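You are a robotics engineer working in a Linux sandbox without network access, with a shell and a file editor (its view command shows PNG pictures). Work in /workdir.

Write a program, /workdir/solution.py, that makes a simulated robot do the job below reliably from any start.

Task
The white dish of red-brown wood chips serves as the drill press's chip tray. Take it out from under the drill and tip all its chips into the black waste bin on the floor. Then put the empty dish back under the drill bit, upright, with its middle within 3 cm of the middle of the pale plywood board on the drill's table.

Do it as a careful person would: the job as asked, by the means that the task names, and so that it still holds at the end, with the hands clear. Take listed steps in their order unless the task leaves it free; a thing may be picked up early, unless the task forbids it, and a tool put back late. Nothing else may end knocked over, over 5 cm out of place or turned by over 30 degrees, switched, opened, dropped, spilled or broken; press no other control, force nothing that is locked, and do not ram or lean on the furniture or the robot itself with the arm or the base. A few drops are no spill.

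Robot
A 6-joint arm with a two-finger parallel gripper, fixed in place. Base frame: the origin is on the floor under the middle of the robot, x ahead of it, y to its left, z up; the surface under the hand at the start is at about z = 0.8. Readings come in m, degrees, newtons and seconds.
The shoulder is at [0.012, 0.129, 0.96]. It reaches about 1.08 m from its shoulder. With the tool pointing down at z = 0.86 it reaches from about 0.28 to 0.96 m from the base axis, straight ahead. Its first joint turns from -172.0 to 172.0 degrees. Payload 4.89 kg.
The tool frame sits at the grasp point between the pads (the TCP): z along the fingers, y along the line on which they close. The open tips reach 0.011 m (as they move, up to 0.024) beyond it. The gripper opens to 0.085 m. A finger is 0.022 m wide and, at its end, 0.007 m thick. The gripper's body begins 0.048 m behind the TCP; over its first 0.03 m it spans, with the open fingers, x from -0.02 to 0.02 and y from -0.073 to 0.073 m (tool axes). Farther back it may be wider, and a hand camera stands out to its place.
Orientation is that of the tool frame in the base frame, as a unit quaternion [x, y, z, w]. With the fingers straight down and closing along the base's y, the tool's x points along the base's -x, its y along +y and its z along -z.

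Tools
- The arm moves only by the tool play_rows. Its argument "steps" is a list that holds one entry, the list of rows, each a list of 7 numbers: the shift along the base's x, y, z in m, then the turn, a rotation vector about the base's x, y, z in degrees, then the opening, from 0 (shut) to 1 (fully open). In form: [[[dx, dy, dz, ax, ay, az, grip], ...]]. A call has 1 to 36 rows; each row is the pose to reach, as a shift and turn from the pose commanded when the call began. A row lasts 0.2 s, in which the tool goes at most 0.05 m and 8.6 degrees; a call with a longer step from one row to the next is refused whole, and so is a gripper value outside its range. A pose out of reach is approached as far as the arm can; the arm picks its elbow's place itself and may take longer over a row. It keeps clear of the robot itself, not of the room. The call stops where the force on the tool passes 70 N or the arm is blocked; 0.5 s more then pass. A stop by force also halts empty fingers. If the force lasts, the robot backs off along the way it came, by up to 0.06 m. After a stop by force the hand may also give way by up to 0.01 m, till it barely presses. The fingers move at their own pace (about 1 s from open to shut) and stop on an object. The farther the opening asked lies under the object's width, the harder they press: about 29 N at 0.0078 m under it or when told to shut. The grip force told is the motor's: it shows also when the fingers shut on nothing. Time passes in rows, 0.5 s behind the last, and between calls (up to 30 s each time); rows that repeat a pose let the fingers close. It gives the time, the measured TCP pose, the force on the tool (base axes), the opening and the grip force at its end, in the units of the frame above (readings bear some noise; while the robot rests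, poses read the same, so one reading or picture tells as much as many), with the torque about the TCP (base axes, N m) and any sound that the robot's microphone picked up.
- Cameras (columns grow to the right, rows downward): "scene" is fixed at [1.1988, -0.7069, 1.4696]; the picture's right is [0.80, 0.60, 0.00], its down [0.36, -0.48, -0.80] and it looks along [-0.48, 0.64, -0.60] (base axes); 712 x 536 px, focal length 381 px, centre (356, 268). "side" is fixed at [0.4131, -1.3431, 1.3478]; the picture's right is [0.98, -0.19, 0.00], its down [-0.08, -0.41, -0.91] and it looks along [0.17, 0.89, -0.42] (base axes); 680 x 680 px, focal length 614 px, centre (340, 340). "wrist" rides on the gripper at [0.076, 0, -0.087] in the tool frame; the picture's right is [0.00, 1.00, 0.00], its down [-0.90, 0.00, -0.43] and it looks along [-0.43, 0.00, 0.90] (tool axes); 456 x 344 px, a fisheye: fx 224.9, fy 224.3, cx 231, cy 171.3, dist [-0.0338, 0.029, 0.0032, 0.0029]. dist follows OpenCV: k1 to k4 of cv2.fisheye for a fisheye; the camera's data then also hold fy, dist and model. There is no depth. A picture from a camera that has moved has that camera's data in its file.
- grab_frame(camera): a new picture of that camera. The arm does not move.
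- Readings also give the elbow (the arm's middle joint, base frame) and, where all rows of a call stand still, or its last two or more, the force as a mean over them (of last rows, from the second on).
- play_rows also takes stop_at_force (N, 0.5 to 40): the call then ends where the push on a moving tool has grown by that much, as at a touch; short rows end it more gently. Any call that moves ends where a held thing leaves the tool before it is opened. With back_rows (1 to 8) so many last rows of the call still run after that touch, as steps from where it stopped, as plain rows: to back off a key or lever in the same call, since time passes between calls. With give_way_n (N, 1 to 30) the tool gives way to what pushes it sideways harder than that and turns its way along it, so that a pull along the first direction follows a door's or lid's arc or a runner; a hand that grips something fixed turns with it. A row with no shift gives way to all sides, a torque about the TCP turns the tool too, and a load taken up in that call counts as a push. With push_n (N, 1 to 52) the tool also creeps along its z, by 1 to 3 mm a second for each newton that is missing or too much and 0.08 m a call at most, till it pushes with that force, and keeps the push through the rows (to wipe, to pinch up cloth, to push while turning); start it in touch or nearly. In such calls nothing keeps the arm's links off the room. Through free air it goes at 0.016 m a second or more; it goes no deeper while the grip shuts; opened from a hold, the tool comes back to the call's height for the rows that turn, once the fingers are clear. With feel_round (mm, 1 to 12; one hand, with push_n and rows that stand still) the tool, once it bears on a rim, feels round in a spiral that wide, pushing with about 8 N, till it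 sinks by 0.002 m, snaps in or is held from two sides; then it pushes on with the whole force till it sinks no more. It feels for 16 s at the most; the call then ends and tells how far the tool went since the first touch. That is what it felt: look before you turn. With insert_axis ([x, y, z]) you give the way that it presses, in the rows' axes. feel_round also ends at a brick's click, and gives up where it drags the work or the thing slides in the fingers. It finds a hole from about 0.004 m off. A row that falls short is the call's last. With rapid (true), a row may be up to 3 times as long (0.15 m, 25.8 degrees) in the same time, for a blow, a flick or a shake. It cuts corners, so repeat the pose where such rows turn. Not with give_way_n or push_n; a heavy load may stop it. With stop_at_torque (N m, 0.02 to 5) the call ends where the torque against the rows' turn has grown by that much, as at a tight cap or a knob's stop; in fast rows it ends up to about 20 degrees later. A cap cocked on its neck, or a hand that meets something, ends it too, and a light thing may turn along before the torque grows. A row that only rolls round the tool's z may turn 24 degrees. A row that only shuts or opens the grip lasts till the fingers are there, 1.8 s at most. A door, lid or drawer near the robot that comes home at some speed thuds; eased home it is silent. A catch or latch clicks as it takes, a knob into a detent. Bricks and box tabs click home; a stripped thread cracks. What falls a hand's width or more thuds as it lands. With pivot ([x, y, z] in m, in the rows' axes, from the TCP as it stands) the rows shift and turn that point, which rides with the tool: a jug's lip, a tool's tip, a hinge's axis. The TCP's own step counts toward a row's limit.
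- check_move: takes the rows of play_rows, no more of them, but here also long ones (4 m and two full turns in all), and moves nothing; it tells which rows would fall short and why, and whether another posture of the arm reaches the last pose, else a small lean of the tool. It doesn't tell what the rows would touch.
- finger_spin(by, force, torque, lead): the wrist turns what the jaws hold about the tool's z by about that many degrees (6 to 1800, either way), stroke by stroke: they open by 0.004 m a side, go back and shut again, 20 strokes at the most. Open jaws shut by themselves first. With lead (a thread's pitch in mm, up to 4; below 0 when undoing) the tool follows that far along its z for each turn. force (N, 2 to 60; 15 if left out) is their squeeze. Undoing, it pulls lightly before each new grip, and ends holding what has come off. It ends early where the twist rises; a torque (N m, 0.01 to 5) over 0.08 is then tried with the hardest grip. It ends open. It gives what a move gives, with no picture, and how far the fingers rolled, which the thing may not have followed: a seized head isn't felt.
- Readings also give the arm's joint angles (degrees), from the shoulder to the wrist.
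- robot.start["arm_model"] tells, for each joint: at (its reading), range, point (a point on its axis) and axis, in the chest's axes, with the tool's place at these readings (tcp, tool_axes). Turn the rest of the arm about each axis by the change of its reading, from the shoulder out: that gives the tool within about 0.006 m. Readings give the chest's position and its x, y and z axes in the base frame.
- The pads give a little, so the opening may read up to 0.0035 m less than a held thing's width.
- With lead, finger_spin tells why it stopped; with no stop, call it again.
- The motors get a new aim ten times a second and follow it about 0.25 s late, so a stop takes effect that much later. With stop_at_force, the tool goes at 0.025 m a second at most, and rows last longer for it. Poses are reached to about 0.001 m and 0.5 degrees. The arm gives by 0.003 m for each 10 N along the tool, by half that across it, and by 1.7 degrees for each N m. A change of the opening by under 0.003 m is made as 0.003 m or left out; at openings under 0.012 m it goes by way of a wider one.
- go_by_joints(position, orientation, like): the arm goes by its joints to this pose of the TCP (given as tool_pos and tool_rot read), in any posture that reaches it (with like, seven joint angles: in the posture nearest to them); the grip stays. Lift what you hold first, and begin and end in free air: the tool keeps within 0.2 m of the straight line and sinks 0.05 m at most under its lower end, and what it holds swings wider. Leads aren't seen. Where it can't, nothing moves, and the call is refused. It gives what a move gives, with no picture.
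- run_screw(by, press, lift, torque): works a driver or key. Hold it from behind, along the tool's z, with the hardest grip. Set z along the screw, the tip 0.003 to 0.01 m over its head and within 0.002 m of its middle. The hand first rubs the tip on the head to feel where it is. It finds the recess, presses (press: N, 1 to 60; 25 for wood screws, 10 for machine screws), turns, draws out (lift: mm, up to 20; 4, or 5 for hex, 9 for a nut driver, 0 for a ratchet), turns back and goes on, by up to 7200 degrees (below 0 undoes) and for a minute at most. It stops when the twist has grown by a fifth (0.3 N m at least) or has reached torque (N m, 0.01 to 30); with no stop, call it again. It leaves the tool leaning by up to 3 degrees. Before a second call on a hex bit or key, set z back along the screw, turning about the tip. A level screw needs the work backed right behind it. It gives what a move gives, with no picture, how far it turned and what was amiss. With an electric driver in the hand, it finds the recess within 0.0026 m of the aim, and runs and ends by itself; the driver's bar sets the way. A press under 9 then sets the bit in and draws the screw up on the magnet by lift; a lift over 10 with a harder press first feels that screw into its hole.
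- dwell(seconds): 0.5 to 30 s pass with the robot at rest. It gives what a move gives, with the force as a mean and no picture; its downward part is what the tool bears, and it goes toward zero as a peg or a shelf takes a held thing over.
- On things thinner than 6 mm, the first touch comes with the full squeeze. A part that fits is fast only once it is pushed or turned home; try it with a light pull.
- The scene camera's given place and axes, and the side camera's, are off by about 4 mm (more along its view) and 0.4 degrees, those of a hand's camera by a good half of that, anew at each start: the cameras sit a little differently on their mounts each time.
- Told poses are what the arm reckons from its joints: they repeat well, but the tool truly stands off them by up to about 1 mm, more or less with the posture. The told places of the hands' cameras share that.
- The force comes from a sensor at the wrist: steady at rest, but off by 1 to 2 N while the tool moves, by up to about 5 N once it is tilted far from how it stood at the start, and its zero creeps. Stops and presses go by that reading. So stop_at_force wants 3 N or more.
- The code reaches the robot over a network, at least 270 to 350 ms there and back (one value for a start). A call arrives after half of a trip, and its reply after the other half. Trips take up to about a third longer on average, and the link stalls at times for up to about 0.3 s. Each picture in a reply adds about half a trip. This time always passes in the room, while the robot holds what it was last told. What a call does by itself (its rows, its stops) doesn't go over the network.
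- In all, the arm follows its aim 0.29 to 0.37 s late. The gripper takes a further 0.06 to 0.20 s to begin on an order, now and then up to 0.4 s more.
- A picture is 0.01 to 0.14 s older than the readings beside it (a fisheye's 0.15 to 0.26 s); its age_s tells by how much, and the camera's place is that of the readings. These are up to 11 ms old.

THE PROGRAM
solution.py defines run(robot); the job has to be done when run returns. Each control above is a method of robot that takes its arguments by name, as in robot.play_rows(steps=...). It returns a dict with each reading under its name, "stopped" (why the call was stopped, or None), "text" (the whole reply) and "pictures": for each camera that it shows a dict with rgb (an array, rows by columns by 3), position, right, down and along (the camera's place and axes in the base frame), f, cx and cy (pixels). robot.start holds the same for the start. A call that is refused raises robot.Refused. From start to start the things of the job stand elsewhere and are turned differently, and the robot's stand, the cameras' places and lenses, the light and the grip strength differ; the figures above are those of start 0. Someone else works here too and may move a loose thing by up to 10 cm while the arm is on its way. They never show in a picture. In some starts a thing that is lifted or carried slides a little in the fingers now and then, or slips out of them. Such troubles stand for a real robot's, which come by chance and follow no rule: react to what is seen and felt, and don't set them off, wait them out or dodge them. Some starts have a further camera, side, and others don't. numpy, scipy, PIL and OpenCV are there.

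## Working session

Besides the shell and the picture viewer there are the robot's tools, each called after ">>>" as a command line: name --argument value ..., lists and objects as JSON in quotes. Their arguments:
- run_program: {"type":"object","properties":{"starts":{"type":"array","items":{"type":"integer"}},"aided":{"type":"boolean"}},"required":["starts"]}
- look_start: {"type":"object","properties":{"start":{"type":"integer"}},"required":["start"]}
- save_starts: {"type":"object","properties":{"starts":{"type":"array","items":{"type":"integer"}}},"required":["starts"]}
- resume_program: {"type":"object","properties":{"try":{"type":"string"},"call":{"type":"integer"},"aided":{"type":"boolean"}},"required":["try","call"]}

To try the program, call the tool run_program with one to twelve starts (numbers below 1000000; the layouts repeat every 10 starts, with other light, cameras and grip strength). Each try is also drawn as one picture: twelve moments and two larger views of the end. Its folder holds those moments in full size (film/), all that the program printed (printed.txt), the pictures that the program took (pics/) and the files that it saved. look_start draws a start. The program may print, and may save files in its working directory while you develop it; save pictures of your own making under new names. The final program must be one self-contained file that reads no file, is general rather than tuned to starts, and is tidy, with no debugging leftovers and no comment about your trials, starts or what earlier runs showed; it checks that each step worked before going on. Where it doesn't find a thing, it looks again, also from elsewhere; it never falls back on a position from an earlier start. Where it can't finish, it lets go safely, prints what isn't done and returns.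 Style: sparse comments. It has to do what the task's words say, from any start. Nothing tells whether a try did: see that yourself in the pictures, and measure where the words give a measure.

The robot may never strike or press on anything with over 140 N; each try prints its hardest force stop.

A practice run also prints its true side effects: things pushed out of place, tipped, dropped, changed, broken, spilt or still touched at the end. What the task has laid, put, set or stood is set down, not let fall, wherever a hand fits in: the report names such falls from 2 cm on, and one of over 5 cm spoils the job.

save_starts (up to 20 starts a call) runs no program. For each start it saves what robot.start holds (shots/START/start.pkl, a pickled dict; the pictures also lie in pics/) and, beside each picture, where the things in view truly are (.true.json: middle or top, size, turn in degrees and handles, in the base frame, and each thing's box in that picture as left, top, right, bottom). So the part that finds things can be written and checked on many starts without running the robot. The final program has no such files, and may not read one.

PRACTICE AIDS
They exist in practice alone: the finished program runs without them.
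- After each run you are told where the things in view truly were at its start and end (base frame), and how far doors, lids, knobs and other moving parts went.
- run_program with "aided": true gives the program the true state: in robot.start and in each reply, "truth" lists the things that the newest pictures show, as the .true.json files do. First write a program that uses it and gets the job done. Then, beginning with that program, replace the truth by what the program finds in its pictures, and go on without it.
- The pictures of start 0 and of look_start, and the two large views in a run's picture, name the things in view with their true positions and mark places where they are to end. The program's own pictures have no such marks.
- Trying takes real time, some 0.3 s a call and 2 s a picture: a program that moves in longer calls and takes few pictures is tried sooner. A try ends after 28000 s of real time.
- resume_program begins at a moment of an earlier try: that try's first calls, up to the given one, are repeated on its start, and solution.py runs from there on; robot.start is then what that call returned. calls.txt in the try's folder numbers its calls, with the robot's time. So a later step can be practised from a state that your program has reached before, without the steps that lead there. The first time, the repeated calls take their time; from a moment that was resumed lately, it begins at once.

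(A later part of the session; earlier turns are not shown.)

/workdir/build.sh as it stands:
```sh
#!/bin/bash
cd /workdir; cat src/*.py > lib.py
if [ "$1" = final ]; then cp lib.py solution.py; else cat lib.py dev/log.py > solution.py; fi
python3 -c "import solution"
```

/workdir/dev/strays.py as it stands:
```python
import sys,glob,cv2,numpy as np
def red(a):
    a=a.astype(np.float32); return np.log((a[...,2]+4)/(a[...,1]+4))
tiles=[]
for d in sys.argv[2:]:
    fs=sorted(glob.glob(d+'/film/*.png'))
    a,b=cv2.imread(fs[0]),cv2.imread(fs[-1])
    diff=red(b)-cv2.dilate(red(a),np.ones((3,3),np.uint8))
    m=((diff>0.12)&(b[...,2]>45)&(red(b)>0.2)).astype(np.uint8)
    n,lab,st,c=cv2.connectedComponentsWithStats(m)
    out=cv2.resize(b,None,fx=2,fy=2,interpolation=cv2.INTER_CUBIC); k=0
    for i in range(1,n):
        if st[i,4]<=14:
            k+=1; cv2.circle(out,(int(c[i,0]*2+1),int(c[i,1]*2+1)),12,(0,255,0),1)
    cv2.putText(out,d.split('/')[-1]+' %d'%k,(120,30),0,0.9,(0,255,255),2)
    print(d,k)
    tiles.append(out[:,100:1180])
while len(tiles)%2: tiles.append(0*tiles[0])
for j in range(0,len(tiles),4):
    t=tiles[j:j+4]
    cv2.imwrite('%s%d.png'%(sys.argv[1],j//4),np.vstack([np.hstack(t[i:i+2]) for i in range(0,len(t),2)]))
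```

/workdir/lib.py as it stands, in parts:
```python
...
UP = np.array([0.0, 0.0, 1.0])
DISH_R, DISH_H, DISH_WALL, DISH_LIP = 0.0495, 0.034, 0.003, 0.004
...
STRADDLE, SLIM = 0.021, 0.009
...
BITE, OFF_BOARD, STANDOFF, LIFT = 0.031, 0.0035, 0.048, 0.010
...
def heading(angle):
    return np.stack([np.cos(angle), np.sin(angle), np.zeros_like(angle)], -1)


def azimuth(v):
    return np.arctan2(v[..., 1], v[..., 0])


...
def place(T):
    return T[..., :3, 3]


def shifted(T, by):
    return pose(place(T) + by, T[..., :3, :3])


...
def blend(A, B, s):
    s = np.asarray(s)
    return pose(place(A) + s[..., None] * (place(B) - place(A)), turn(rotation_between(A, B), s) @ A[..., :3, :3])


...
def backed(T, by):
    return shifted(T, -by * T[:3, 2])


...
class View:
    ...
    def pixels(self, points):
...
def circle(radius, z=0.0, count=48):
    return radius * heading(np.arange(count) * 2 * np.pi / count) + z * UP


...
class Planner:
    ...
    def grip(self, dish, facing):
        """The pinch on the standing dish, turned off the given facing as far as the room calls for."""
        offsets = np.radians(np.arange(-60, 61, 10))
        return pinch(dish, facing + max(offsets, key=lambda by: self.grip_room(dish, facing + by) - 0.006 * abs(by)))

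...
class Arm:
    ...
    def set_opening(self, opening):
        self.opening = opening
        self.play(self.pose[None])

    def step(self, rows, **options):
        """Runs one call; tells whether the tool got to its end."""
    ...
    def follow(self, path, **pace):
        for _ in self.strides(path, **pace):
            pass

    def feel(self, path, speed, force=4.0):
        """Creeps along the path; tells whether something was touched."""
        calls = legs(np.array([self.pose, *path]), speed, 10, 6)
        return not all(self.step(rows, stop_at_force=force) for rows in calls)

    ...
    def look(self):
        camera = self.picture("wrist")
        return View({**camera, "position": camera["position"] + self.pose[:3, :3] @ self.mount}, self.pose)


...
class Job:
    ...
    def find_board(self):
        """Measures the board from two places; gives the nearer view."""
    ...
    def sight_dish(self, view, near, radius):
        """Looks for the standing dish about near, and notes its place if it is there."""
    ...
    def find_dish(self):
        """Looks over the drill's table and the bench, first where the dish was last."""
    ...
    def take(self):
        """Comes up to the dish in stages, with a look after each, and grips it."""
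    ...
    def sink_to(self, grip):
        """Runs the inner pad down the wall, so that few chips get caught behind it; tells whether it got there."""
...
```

```bash
cd /workdir && cat > dev/fling.py <<'E'


import json as _json
VARIANTS = ["sink", "both", "relieve", "shallow", "wiggle"]
def _specks(a, b, dish):
    def red(v):
        rgb = cv2.GaussianBlur(np.asarray(v.camera["rgb"], np.float32), (0, 0), 0.6)
        return np.log((rgb[..., 0] + 4) / (rgb[..., 1] + 4))
    ra, rb = red(a), red(b)
    m = (rb - cv2.dilate(ra, np.ones((5, 5), np.uint8)) > 0.11) & np.isfinite(b.pale) & (b.bright > np.log(45))
    m = m.astype(np.uint8)
    px = b.pixels(dish + np.r_[circle(DISH_R + 0.002, DISH_H), circle(DISH_R - 0.012)])
    cv2.fillConvexPoly(m, cv2.convexHull(px.astype(np.int32)), 0)
    n, _, st, c = cv2.connectedComponentsWithStats(m)
    return [c[i].round().tolist() for i in range(1, n) if 2 <= st[i, 4] <= 60]

def run(robot):
    job = Job(robot); arm = job.arm
    arm.set_opening(STRADDLE)
    view = job.find_board()
    job.facing = job.inward
    if not job.sight_dish(view, place(job.plan.board), 0.2):
        job.find_dish()
    seed = int(abs(job.board[0]) * 1e5) % 5
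    for k, off in enumerate([0, 35, -35, 12, -15, 45, -45, 22, -25, 3]):
        variant = VARIANTS[(k + seed) % 5]
        def close_on(grip):
            ready = backed(grip, STANDOFF)
            high = shifted(ready, 0.03 * UP - 0.03 * heading(azimuth(grip[:3, 2])))
            arm.follow([high], speed=0.08); before = arm.look(); arm.follow([ready], speed=0.08)
            arm.feel([ready, backed(grip, BITE - 0.009)], 0.025)
            arm.set_opening(SLIM)
            goal = backed(grip, {"shallow": 0.008}.get(variant, OFF_BOARD))
            if variant == "wiggle":
                top = shifted(backed(grip, BITE - 0.009), 0.003 * grip[:3, 1]); end = shifted(goal, 0.003 * grip[:3, 1])
                rows = np.array([shifted(blend(top, end, min(i / 20, 1)), 0.002 * [0, 1, 0, -1][i % 4] * grip[:3, 0]) for i in range(1, 25)])
                ok = arm.step(rows, stop_at_force=8)
            else:
                ok = job.sink_to(goal)
            if variant == "relieve":
                arm.follow([backed(arm.pose, 0.002)], speed=0.02)
            if variant != "sink":
                arm.set_opening(0)
            w = arm.last["width"]
            arm.set_opening(STRADDLE)
            arm.follow([ready], speed=0.04); arm.follow([high], speed=0.08)
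            s = _specks(before, arm.look(), job.dish)
            print("CYCLE", k, variant, ok, w, len(s), s)
            arm.follow([ready], speed=0.08)
            return True
        job.close_on = close_on
        job.facing = job.inward + np.radians(off)
        job.take()
E
cat lib.py dev/fling.py > solution.py && python3 -c "import solution" && cmp lib.py solution_v4.py
```

```text
(no output)
```

>>> run_program --starts '[4428,4422,4426,4420,4424,4429]' --aided true

```text
start 4428: the program ran to its end; ended at 277 s after 147 calls; force stops 0; side effects: none; picture: runs/039_start4428/film.png
truly, at the start (base frame, m): oil dish middle [0.473, 0.692, 0.999], turned -81.0 degrees; waste bin middle [0.834, -0.124, 0.175], turned -118.0 degrees; plywood backer board top [0.478, 0.69, 0.982], turned -45.0 degrees
truly, at the end (base frame, m): oil dish middle [0.457, 0.684, 0.999], turned -79.0 degrees; waste bin middle [0.834, -0.124, 0.175], turned -118.0 degrees; plywood backer board top [0.476, 0.689, 0.982], turned -45.0 degrees; plywood board middle [0.477, 0.688, 0.978], turned -45.0 degrees; grip mat middle [0.495, 0.685, 0.972], its own corners [[0.256, 0.737, 0.972], [0.539, 0.453, 0.972], [0.695, 0.592, 0.972], [0.467, 0.947, 0.972]], 100% lying open; drill press table middle [0.496, 0.699, 0.954], slid to 0.0 (shut 0.0, open 0.04); drill chuck middle [0.495, 0.707, 1.181], turned to 0.0 degrees (shut 0.0, open 360.0); quill lock lever middle [0.434, 0.753, 1.28], turned to 70.0 degrees (shut 0.0, open 70.0); drill quill middle [0.495, 0.707, 1.289], slid to 0.0 (shut 0.0, open 0.06); drill press switch middle [0.431, 0.653, 1.332], turned to -25.0 degrees (shut -25.0, open 25.0); feed handle middle [0.605, 0.667, 1.327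], turned to 0.0 degrees (shut 0.0, open 170.0); table crank middle [0.726, 0.765, 0.898], turned to 0.1 degrees (shut 0.0, open 1800.0); support roller middle [0.752, 0.42, 0.962], turned to -0.0 degrees (shut 0.0, open 360.0); long hex key middle [0.291, 1.018, 0.814], turned 33.0 degrees
truly, parts that move: drill press switch turns from -25 (shut) to 25 (open) degrees: -25 at the start, -25 to -25 on the way, -25 at the end; drill chuck turns from 0 (shut) to 360 (open) degrees: 0 at the start, 0 to 0 on the way, 0 at the end; quill lock lever turns from 0 (shut) to 70 (open) degrees: 70 at the start, 70 to 70 on the way, 70 at the end; drill quill slides from 0 (shut) to 60 (open) mm: 0 at the start, 0 to 0 on the way, 0 at the end; feed handle turns from 0 (shut) to 170 (open) degrees: 0 at the start, 0 to 0 on the way, 0 at the end; drill press table slides from 0 (shut) to 40 (open) mm: 0 at the start, 0 to 0 on the way, 0 at the end; table crank turns from 0 (shut) to 1800 (open) degrees: 0 at the start, 0 to 0.1 on the way, 0.1 at the end; support roller turns from 0 (shut) to 360 (open) degrees: -0 at the start, -0 to -0 on the way, -0 at the end
CYCLE 0 both True 0.006 0 []
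CYCLE 1 relieve True 0.006 0 []
CYCLE 2 shallow True 0.0053 0 []
CYCLE 3 wiggle True 0.006 0 []
CYCLE 4 sink True 0.01 0 []
CYCLE 5 both True 0.006 0 []
CYCLE 6 relieve True 0.006 0 []
CYCLE 7 shallow True 0.0056 0 []
CYCLE 8 wiggle True 0.006 0 []
CYCLE 9 sink True 0.01 0 []

start 4422: the program ran to its end; ended at 289 s after 149 calls; force stops 0; side effects: none; picture: runs/039_start4422/film.png
truly, at the start (base frame, m): oil dish middle [0.768, 0.447, 0.999], turned 52.0 degrees; waste bin middle [0.81, -0.181, 0.175], turned -146.0 degrees; plywood backer board top [0.726, 0.514, 0.982], turned -45.0 degrees
truly, at the end (base frame, m): oil dish middle [0.762, 0.421, 0.999], turned 38.0 degrees; waste bin middle [0.81, -0.181, 0.175], turned -146.0 degrees; plywood backer board top [0.724, 0.511, 0.982], turned -46.0 degrees; plywood board middle [0.725, 0.51, 0.978], turned -46.0 degrees; grip mat middle [0.742, 0.509, 0.972], its own corners [[0.503, 0.56, 0.972], [0.787, 0.277, 0.972], [0.943, 0.415, 0.972], [0.714, 0.771, 0.972]], 100% lying open; drill press table middle [0.743, 0.522, 0.954], slid to 0.0 (shut 0.0, open 0.04); drill chuck middle [0.742, 0.531, 1.181], turned to 0.0 degrees (shut 0.0, open 360.0); drill quill middle [0.742, 0.531, 1.289], slid to 0.0 (shut 0.0, open 0.06); drill press switch middle [0.678, 0.477, 1.332], turned to -25.0 degrees (shut -25.0, open 25.0); quill lock lever middle [0.681, 0.576, 1.28], turned to 70.0 degrees (shut 0.0, open 70.0); support roller middle [0.999, 0.243, 0.962], turned to -0.0 degrees (shut 0.0, open 360.0); feed handle middle [0.853, 0.491, 1.327], turned to 0.0 degrees (shut 0.0, open 170.0); table crank middle [0.974, 0.589, 0.898], turned to 0.1 degrees (shut 0.0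, open 1800.0)
truly, parts that move: drill press switch turns from -25 (shut) to 25 (open) degrees: -25 at the start, -25 to -25 on the way, -25 at the end; quill lock lever turns from 0 (shut) to 70 (open) degrees: 70 at the start, 70 to 70 on the way, 70 at the end; drill quill slides from 0 (shut) to 60 (open) mm: 0 at the start, 0 to 0 on the way, 0 at the end; drill chuck turns from 0 (shut) to 360 (open) degrees: 0 at the start, 0 to 0 on the way, 0 at the end; feed handle turns from 0 (shut) to 170 (open) degrees: 0 at the start, 0 to 0 on the way, 0 at the end; drill press table slides from 0 (shut) to 40 (open) mm: 0 at the start, 0 to 0 on the way, 0 at the end; support roller turns from 0 (shut) to 360 (open) degrees: -0 at the start, -0 to -0 on the way, -0 at the end; table crank turns from 0 (shut) to 1800 (open) degrees: 0 at the start, 0 to 0.1 on the way, 0.1 at the end
CYCLE 0 relieve True 0.0061 0 []
CYCLE 1 shallow True 0.0058 0 []
CYCLE 2 wiggle True 0.0058 0 []
CYCLE 3 sink True 0.0101 0 []
CYCLE 4 both True 0.005 0 []
CYCLE 5 relieve True 0.0061 0 []
CYCLE 6 shallow True 0.005 0 []
CYCLE 7 wiggle True 0.0061 0 []
CYCLE 8 sink True 0.0101 0 []
CYCLE 9 both True 0.0058 0 []

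start 4426: the program ran to its end; ended at 275 s after 147 calls; force stops 0; side effects: none; picture: runs/039_start4426/film.png
truly, at the start (base frame, m): oil dish middle [0.702, 0.474, 0.999], turned -84.0 degrees; waste bin middle [0.61, -0.323, 0.175], turned -5.0 degrees; plywood backer board top [0.655, 0.513, 0.982], turned -45.0 degrees; drill press switch middle [0.608, 0.476, 1.332], turned to -25.0 degrees (shut -25.0, open 25.0); quill lock lever middle [0.61, 0.576, 1.28], turned to 70.0 degrees (shut 0.0, open 70.0); drill chuck middle [0.672, 0.53, 1.181], turned to 0.0 degrees (shut 0.0, open 360.0); drill quill middle [0.672, 0.53, 1.289], slid to 0.0 (shut 0.0, open 0.06)
truly, at the end (base frame, m): oil dish middle [0.688, 0.468, 0.999], turned -78.0 degrees; waste bin middle [0.61, -0.323, 0.175], turned -5.0 degrees; plywood backer board top [0.653, 0.513, 0.982], turned -46.0 degrees; plywood board middle [0.654, 0.511, 0.978], turned -46.0 degrees; grip mat middle [0.672, 0.509, 0.972], its own corners [[0.433, 0.56, 0.972], [0.716, 0.277, 0.972], [0.872, 0.415, 0.972], [0.643, 0.771, 0.972]], 100% lying open; drill press table middle [0.673, 0.522, 0.954], slid to 0.0 (shut 0.0, open 0.04); drill chuck middle [0.672, 0.53, 1.181], turned to 0.0 degrees (shut 0.0, open 360.0); drill quill middle [0.672, 0.53, 1.289], slid to 0.0 (shut 0.0, open 0.06); quill lock lever middle [0.61, 0.576, 1.28], turned to 70.0 degrees (shut 0.0, open 70.0); drill press switch middle [0.608, 0.476, 1.332], turned to -25.0 degrees (shut -25.0, open 25.0); feed handle middle [0.782, 0.491, 1.327], turned to 0.0 degrees (shut 0.0, open 170.0); table crank middle [0.903, 0.588, 0.898], turned to 0.1 degrees (shut 0.0, open 1800.0); support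 roller middle [0.929, 0.243, 0.962], turned to -0.0 degrees (shut 0.0, open 360.0)
truly, parts that move: drill press switch turns from -25 (shut) to 25 (open) degrees: -25 at the start, -25 to -25 on the way, -25 at the end; quill lock lever turns from 0 (shut) to 70 (open) degrees: 70 at the start, 70 to 70 on the way, 70 at the end; drill chuck turns from 0 (shut) to 360 (open) degrees: 0 at the start, 0 to 0 on the way, 0 at the end; drill quill slides from 0 (shut) to 60 (open) mm: 0 at the start, 0 to 0 on the way, 0 at the end; drill press table slides from 0 (shut) to 40 (open) mm: 0 at the start, 0 to 0 on the way, 0 at the end; feed handle turns from 0 (shut) to 170 (open) degrees: 0 at the start, 0 to 0 on the way, 0 at the end; support roller turns from 0 (shut) to 360 (open) degrees: -0 at the start, -0 to -0 on the way, -0 at the end; table crank turns from 0 (shut) to 1800 (open) degrees: 0 at the start, 0 to 0.1 on the way, 0.1 at the end
CYCLE 0 shallow True 0.0064 0 []
CYCLE 1 wiggle True 0.0064 0 []
CYCLE 2 sink True 0.01 0 []
CYCLE 3 both True 0.006 0 []
CYCLE 4 relieve True 0.0056 0 []
CYCLE 5 shallow True 0.006 0 []
CYCLE 6 wiggle True 0.006 0 []
CYCLE 7 sink True 0.01 0 []
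CYCLE 8 both True 0.006 0 []
CYCLE 9 relieve True 0.006 0 []

start 4420: the program ran to its end; ended at 284 s after 147 calls; force stops 0; side effects: none; picture: runs/039_start4420/film.png
truly, at the start (base frame, m): oil dish middle [0.564, 0.591, 0.999], turned -45.0 degrees; waste bin middle [0.758, -0.217, 0.175], turned -62.0 degrees; plywood backer board top [0.619, 0.478, 0.982], turned -45.0 degrees
truly, at the end (base frame, m): oil dish middle [0.561, 0.571, 0.999], turned -57.0 degrees; waste bin middle [0.758, -0.217, 0.175], turned -62.0 degrees; plywood backer board top [0.619, 0.475, 0.982], turned -44.0 degrees; plywood board middle [0.62, 0.474, 0.978], turned -44.0 degrees; grip mat middle [0.636, 0.474, 0.972], its own corners [[0.397, 0.525, 0.972], [0.681, 0.241, 0.972], [0.837, 0.38, 0.972], [0.608, 0.736, 0.972]], 100% lying open; drill press table middle [0.637, 0.487, 0.954], slid to 0.0 (shut 0.0, open 0.04); drill chuck middle [0.636, 0.495, 1.181], turned to 0.0 degrees (shut 0.0, open 360.0); quill lock lever middle [0.575, 0.541, 1.28], turned to 70.0 degrees (shut 0.0, open 70.0); drill quill middle [0.636, 0.495, 1.289], slid to 0.0 (shut 0.0, open 0.06); drill press switch middle [0.572, 0.441, 1.332], turned to -25.0 degrees (shut -25.0, open 25.0); long hex key middle [0.432, 0.806, 0.814], turned 33.0 degrees; feed handle middle [0.747, 0.456, 1.327], turned to 0.0 degrees (shut 0.0, open 170.0); table crank middle [0.868, 0.553, 0.898], turned to 0.1 degrees (shut 0.0, open 1800.0); drill press cord middle [0.768, 0.849, 0.933]
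truly, parts that move: drill press switch turns from -25 (shut) to 25 (open) degrees: -25 at the start, -25 to -25 on the way, -25 at the end; quill lock lever turns from 0 (shut) to 70 (open) degrees: 70 at the start, 70 to 70 on the way, 70 at the end; drill chuck turns from 0 (shut) to 360 (open) degrees: 0 at the start, 0 to 0 on the way, 0 at the end; drill quill slides from 0 (shut) to 60 (open) mm: 0 at the start, 0 to 0 on the way, 0 at the end; drill press table slides from 0 (shut) to 40 (open) mm: 0 at the start, 0 to 0 on the way, 0 at the end; feed handle turns from 0 (shut) to 170 (open) degrees: 0 at the start, 0 to 0 on the way, 0 at the end; table crank turns from 0 (shut) to 1800 (open) degrees: 0 at the start, 0 to 0.1 on the way, 0.1 at the end; belt cover turns from 0 (shut) to 94 (open) degrees: -0 at the start, -0 to -0 on the way, -0 at the end
CYCLE 0 shallow True 0.0052 0 []
CYCLE 1 wiggle True 0.0061 0 []
CYCLE 2 sink True 0.0099 0 []
CYCLE 3 both True 0.0061 0 []
CYCLE 4 relieve True 0.0061 0 []
CYCLE 5 shallow True 0.0064 0 []
CYCLE 6 wiggle True 0.0064 0 []
CYCLE 7 sink True 0.0099 0 []
CYCLE 8 both True 0.0061 3 [[72.0, 10.0], [74.0, 22.0], [93.0, 20.0]]
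CYCLE 9 relieve True 0.0061 1 [[119.0, 0.0]]

start 4424: the program ran to its end; ended at 288 s after 147 calls; force stops 0; side effects: none; picture: runs/039_start4424/film.png
truly, at the start (base frame, m): oil dish middle [0.614, 0.442, 0.999], turned 133.0 degrees; waste bin middle [0.621, -0.387, 0.175], turned 123.0 degrees; plywood backer board top [0.619, 0.478, 0.982], turned -45.0 degrees
truly, at the end (base frame, m): oil dish middle [0.606, 0.439, 0.999], turned 138.0 degrees; waste bin middle [0.621, -0.387, 0.175], turned 123.0 degrees; plywood backer board top [0.619, 0.478, 0.982], turned -45.0 degrees; plywood board middle [0.62, 0.477, 0.978], turned -45.0 degrees; grip mat middle [0.636, 0.474, 0.972], its own corners [[0.397, 0.525, 0.972], [0.681, 0.241, 0.972], [0.837, 0.38, 0.972], [0.608, 0.736, 0.972]], 100% lying open; drill press table middle [0.637, 0.487, 0.954], slid to 0.0 (shut 0.0, open 0.04); drill chuck middle [0.636, 0.495, 1.181], turned to 0.0 degrees (shut 0.0, open 360.0); drill quill middle [0.636, 0.495, 1.289], slid to 0.0 (shut 0.0, open 0.06); quill lock lever middle [0.575, 0.541, 1.28], turned to 70.0 degrees (shut 0.0, open 70.0); drill press switch middle [0.572, 0.441, 1.332], turned to -25.0 degrees (shut -25.0, open 25.0); feed handle middle [0.747, 0.456, 1.327], turned to 0.0 degrees (shut 0.0, open 170.0); table crank middle [0.868, 0.553, 0.898], turned to 0.0 degrees (shut 0.0, open 1800.0); support roller middle [0.893, 0.208, 0.962], turned to -0.0 degrees (shut 0.0, open 360.0)
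truly, parts that move: drill press switch turns from -25 (shut) to 25 (open) degrees: -25 at the start, -25 to -25 on the way, -25 at the end; quill lock lever turns from 0 (shut) to 70 (open) degrees: 70 at the start, 70 to 70 on the way, 70 at the end; drill chuck turns from 0 (shut) to 360 (open) degrees: 0 at the start, 0 to 0 on the way, 0 at the end; drill quill slides from 0 (shut) to 60 (open) mm: 0 at the start, 0 to 0 on the way, 0 at the end; drill press table slides from 0 (shut) to 40 (open) mm: 0 at the start, 0 to 0 on the way, 0 at the end; feed handle turns from 0 (shut) to 170 (open) degrees: 0 at the start, 0 to 0 on the way, 0 at the end; support roller turns from 0 (shut) to 360 (open) degrees: -0 at the start, -0 to -0 on the way, -0 at the end; table crank turns from 0 (shut) to 1800 (open) degrees: 0 at the start, 0 to 0 on the way, 0 at the end
CYCLE 0 sink True 0.0087 0 []
CYCLE 1 both True 0.0065 0 []
CYCLE 2 relieve True 0.0061 0 []
CYCLE 3 shallow True 0.0065 13 [[328.0, 34.0], [326.0, 43.0], [39.0, 48.0], [326.0, 48.0], [44.0, 49.0], [51.0, 51.0], [58.0, 53.0], [40.0, 61.0], [425.0, 78.0], [422.0, 88.0], [415.0, 110.0], [309.0, 116.0], [8.0, 114.0]]
CYCLE 4 wiggle True 0.0065 0 []
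CYCLE 5 sink True 0.0101 0 []
CYCLE 6 both True 0.0061 0 []
CYCLE 7 relieve True 0.0055 1 [[370.0, 19.0]]
CYCLE 8 shallow True 0.0051 0 []
CYCLE 9 wiggle True 0.0051 0 []

start 4429: the program ran to its end; ended at 277 s after 147 calls; force stops 0; side effects: none; picture: runs/039_start4429/film.png
truly, at the start (base frame, m): oil dish middle [0.745, 0.487, 0.999], turned -30.0 degrees; waste bin middle [0.869, -0.471, 0.175], turned -89.0 degrees; plywood backer board top [0.761, 0.478, 0.982], turned -45.0 degrees; drill press switch middle [0.714, 0.441, 1.332], turned to -25.0 degrees (shut -25.0, open 25.0); quill lock lever middle [0.716, 0.541, 1.28], turned to 70.0 degrees (shut 0.0, open 70.0)
truly, at the end (base frame, m): oil dish middle [0.728, 0.468, 0.999], turned -30.0 degrees; waste bin middle [0.869, -0.471, 0.175], turned -89.0 degrees; plywood backer board top [0.759, 0.477, 0.982], turned -45.0 degrees; plywood board middle [0.76, 0.476, 0.978], turned -45.0 degrees; grip mat middle [0.778, 0.474, 0.972], its own corners [[0.539, 0.525, 0.972], [0.822, 0.242, 0.972], [0.978, 0.38, 0.972], [0.749, 0.736, 0.972]], 100% lying open; drill press table middle [0.778, 0.487, 0.954], slid to 0.0 (shut 0.0, open 0.04); drill chuck middle [0.778, 0.495, 1.181], turned to 0.0 degrees (shut 0.0, open 360.0); quill lock lever middle [0.716, 0.541, 1.28], turned to 70.0 degrees (shut 0.0, open 70.0); drill quill middle [0.778, 0.495, 1.289], slid to 0.0 (shut 0.0, open 0.06); drill press switch middle [0.714, 0.441, 1.332], turned to -25.0 degrees (shut -25.0, open 25.0); feed handle middle [0.888, 0.456, 1.327], turned to 0.0 degrees (shut 0.0, open 170.0); table crank middle [1.009, 0.553, 0.898], turned to 0.1 degrees (shut 0.0, open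 1800.0); support roller middle [1.035, 0.208, 0.962], turned to -0.0 degrees (shut 0.0, open 360.0); long hex key middle [0.574, 0.806, 0.814], turned 33.0 degrees
truly, parts that move: drill press switch turns from -25 (shut) to 25 (open) degrees: -25 at the start, -25 to -25 on the way, -25 at the end; quill lock lever turns from 0 (shut) to 70 (open) degrees: 70 at the start, 70 to 70 on the way, 70 at the end; drill quill slides from 0 (shut) to 60 (open) mm: 0 at the start, 0 to 0 on the way, 0 at the end; drill chuck turns from 0 (shut) to 360 (open) degrees: 0 at the start, 0 to 0 on the way, 0 at the end; feed handle turns from 0 (shut) to 170 (open) degrees: 0 at the start, 0 to 0 on the way, 0 at the end; drill press table slides from 0 (shut) to 40 (open) mm: 0 at the start, 0 to 0 on the way, 0 at the end; table crank turns from 0 (shut) to 1800 (open) degrees: 0 at the start, 0 to 0.1 on the way, 0.1 at the end; support roller turns from 0 (shut) to 360 (open) degrees: -0 at the start, -0 to -0 on the way, -0 at the end
CYCLE 0 wiggle True 0.0061 0 []
CYCLE 1 sink True 0.0099 0 []
CYCLE 2 both True 0.0061 0 []
CYCLE 3 relieve True 0.0056 0 []
CYCLE 4 shallow True 0.0056 1 [[98.0, 0.0]]
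CYCLE 5 wiggle True 0.0061 0 []
CYCLE 6 sink True 0.0099 0 []
CYCLE 7 both True 0.0061 0 []
CYCLE 8 relieve True 0.0061 0 []
CYCLE 9 shallow True 0.0064 0 []
```

```bash
cd /workdir && ./build.sh final && cmp solution.py solution_v4.py && echo "final build restored" && ls runs | grep 039 && python3 - <<'E'
import cv2,glob,numpy as np
rows=[]
for d in sorted(glob.glob('/workdir/runs/039_start*')):
    fs=sorted(glob.glob(d+'/pics/*wrist.png'))
    t=[]
    for f in (fs[5],fs[-1]):
        a=cv2.resize(cv2.imread(f),(560,422),interpolation=cv2.INTER_CUBIC)
        cv2.putText(a,d[-4:]+' '+f.split('/')[-1][:3],(5,415),0,0.7,(0,255,255),2); t.append(a)
    rows.append(np.hstack(t))
cv2.imwrite('/workdir/pics/f1.png',np.vstack([np.hstack(rows[i:i+2]) for i in (0,2,4)]))
E
python3 dev/strays.py pics/fs runs/039_start442{8,2,6,0}
```

```text
final build restored
039_start4420
039_start4422
039_start4424
039_start4426
039_start4428
039_start4429
runs/039_start4428 4
runs/039_start4422 12
runs/039_start4426 1
runs/039_start4420 5
```

View /workdir/pics/f1.png

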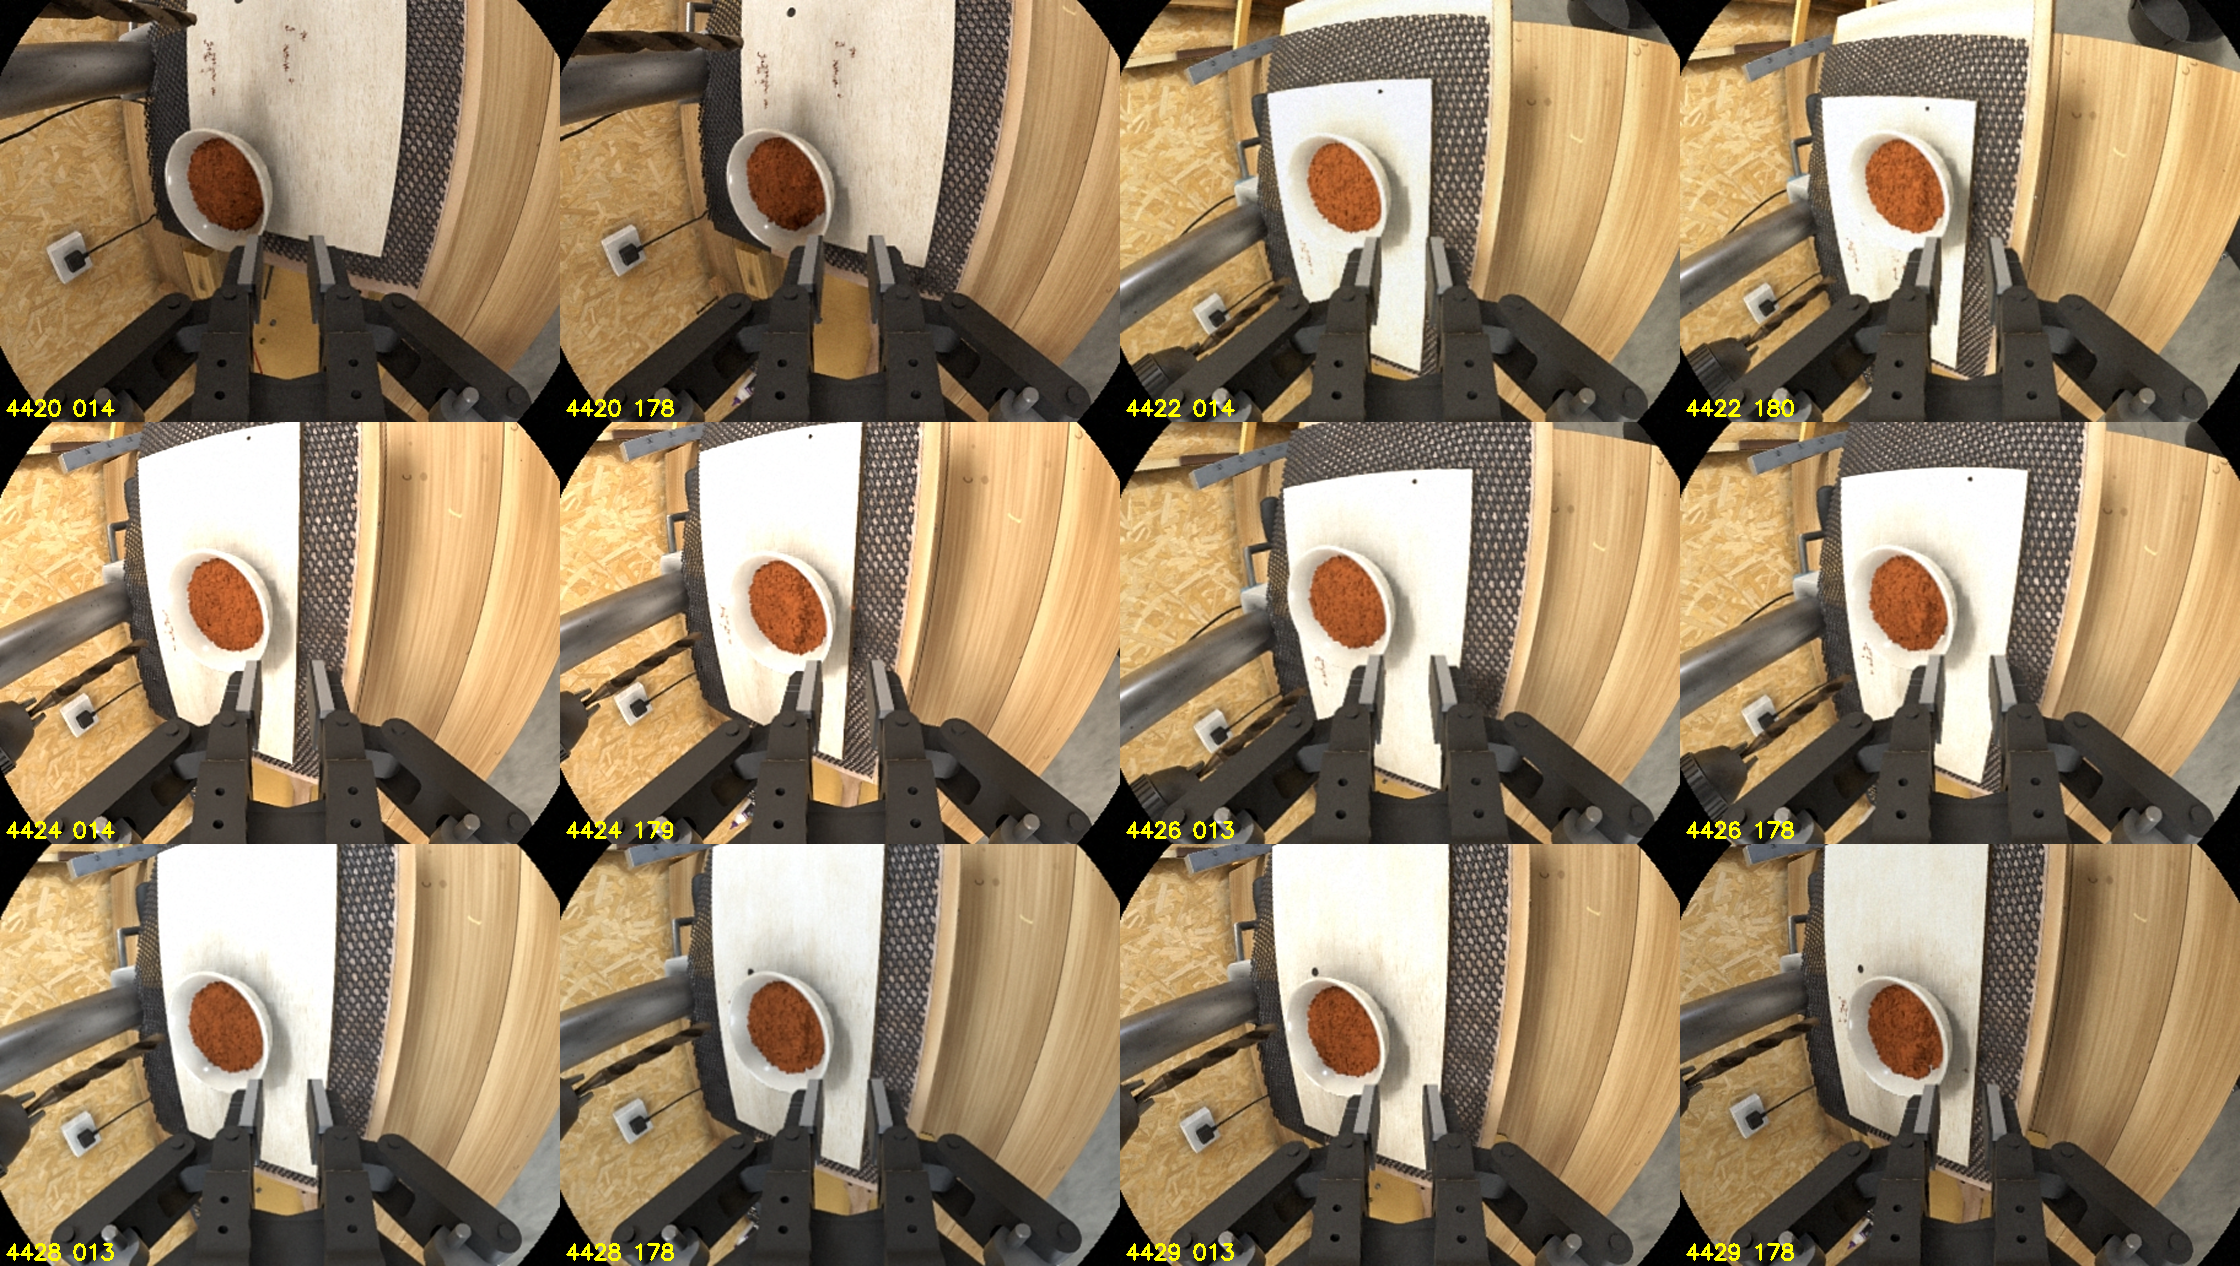

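View /workdir/pics/fs0.png

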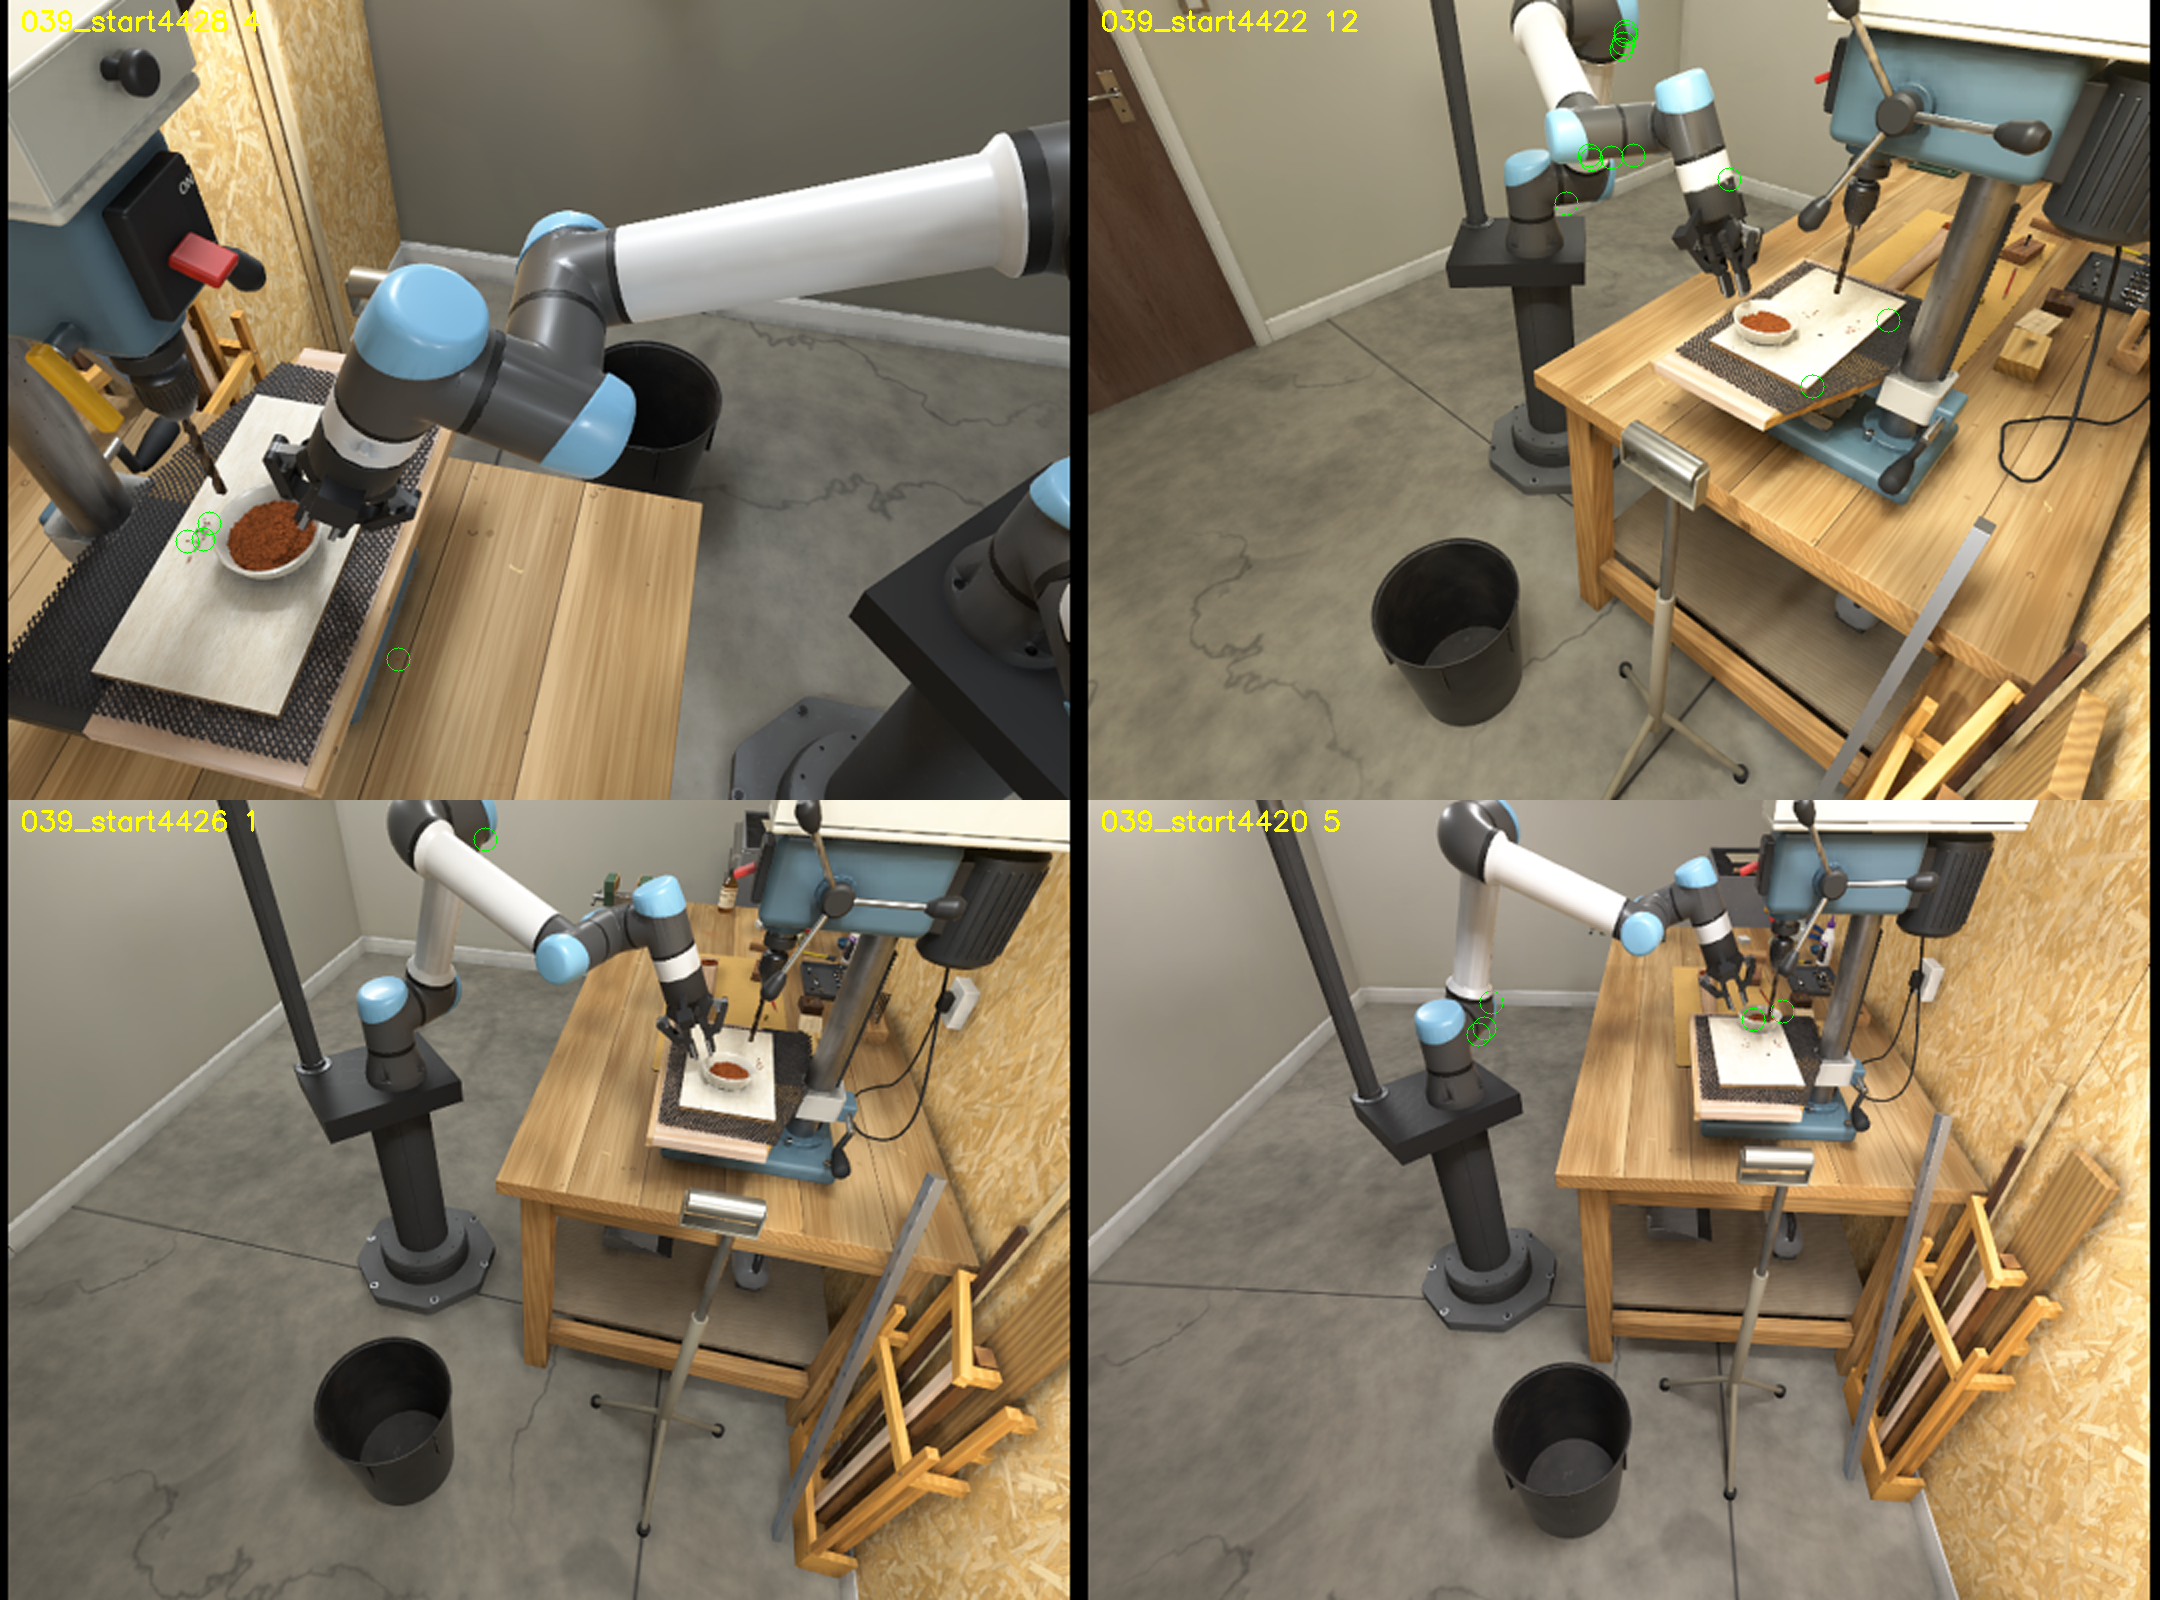

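```bash
cd /workdir && cmp solution.py solution_v4.py && cat > dev/zoomspecks.py <<'E'
import sys,glob,cv2,numpy as np
def red(a):
    a=a.astype(np.float32); return np.log((a[...,2]+4)/(a[...,1]+4))
tiles=[]
for d in sys.argv[2:]:
    fs=sorted(glob.glob(d+'/film/*.png'))
    a,b=cv2.imread(fs[0]),cv2.imread(fs[-1])
    diff=red(b)-cv2.dilate(red(a),np.ones((3,3),np.uint8))
    m=((diff>0.08)&(b[...,2]>45)&(red(b)>0.13)).astype(np.uint8)
    n,lab,st,c=cv2.connectedComponentsWithStats(m)
    change=cv2.blur(np.abs(a.astype(np.float32)-b).mean(2),(11,11))
    dark=cv2.blur(a.astype(np.float32).mean(2),(11,11))
    for i in range(1,n):
        x,y=c[i].round().astype(int)
        if st[i,4]<=14 and change[y,x]<22 and dark[y,x]>48:
            t=[cv2.resize(cv2.getRectSubPix(im,(25,25),(float(x),float(y))),(125,125),interpolation=cv2.INTER_CUBIC) for im in (a,b)]
            t=np.hstack(t+[np.full((125,12,3),255,np.uint8)]); t=np.vstack([np.zeros((18,t.shape[1],3),np.uint8),t])
            cv2.putText(t,'%s %d,%d'%(d[-4:],x,y),(2,14),0,0.5,(0,255,255),1); tiles.append(t)
print(len(tiles))
while len(tiles)%7: tiles.append(0*tiles[0])
cv2.imwrite(sys.argv[1],np.vstack([np.hstack(tiles[i:i+7]) for i in range(0,len(tiles),7)]))
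E
python3 dev/zoomspecks.py pics/zs.png runs/038_start442*; cat ends.py | head -40
```

```text
29
from tv import *
import sys
ims=[]
for run in sorted(sum((glob.glob(f'runs/{a}') for a in sys.argv[1:]),[])):
    fs=sorted(glob.glob(f'{run}/pics/*wrist.png'))
    a=cv2.resize(cv2.imread(fs[-2])[95:255,110:290],None,fx=2.1,fy=2.1,interpolation=cv2.INTER_CUBIC)
    cv2.putText(a,run.split('start')[1],(5,22),0,.8,(0,0,255),2);ims.append(a)
tile(ims,5)
```

View /workdir/pics/zs.png

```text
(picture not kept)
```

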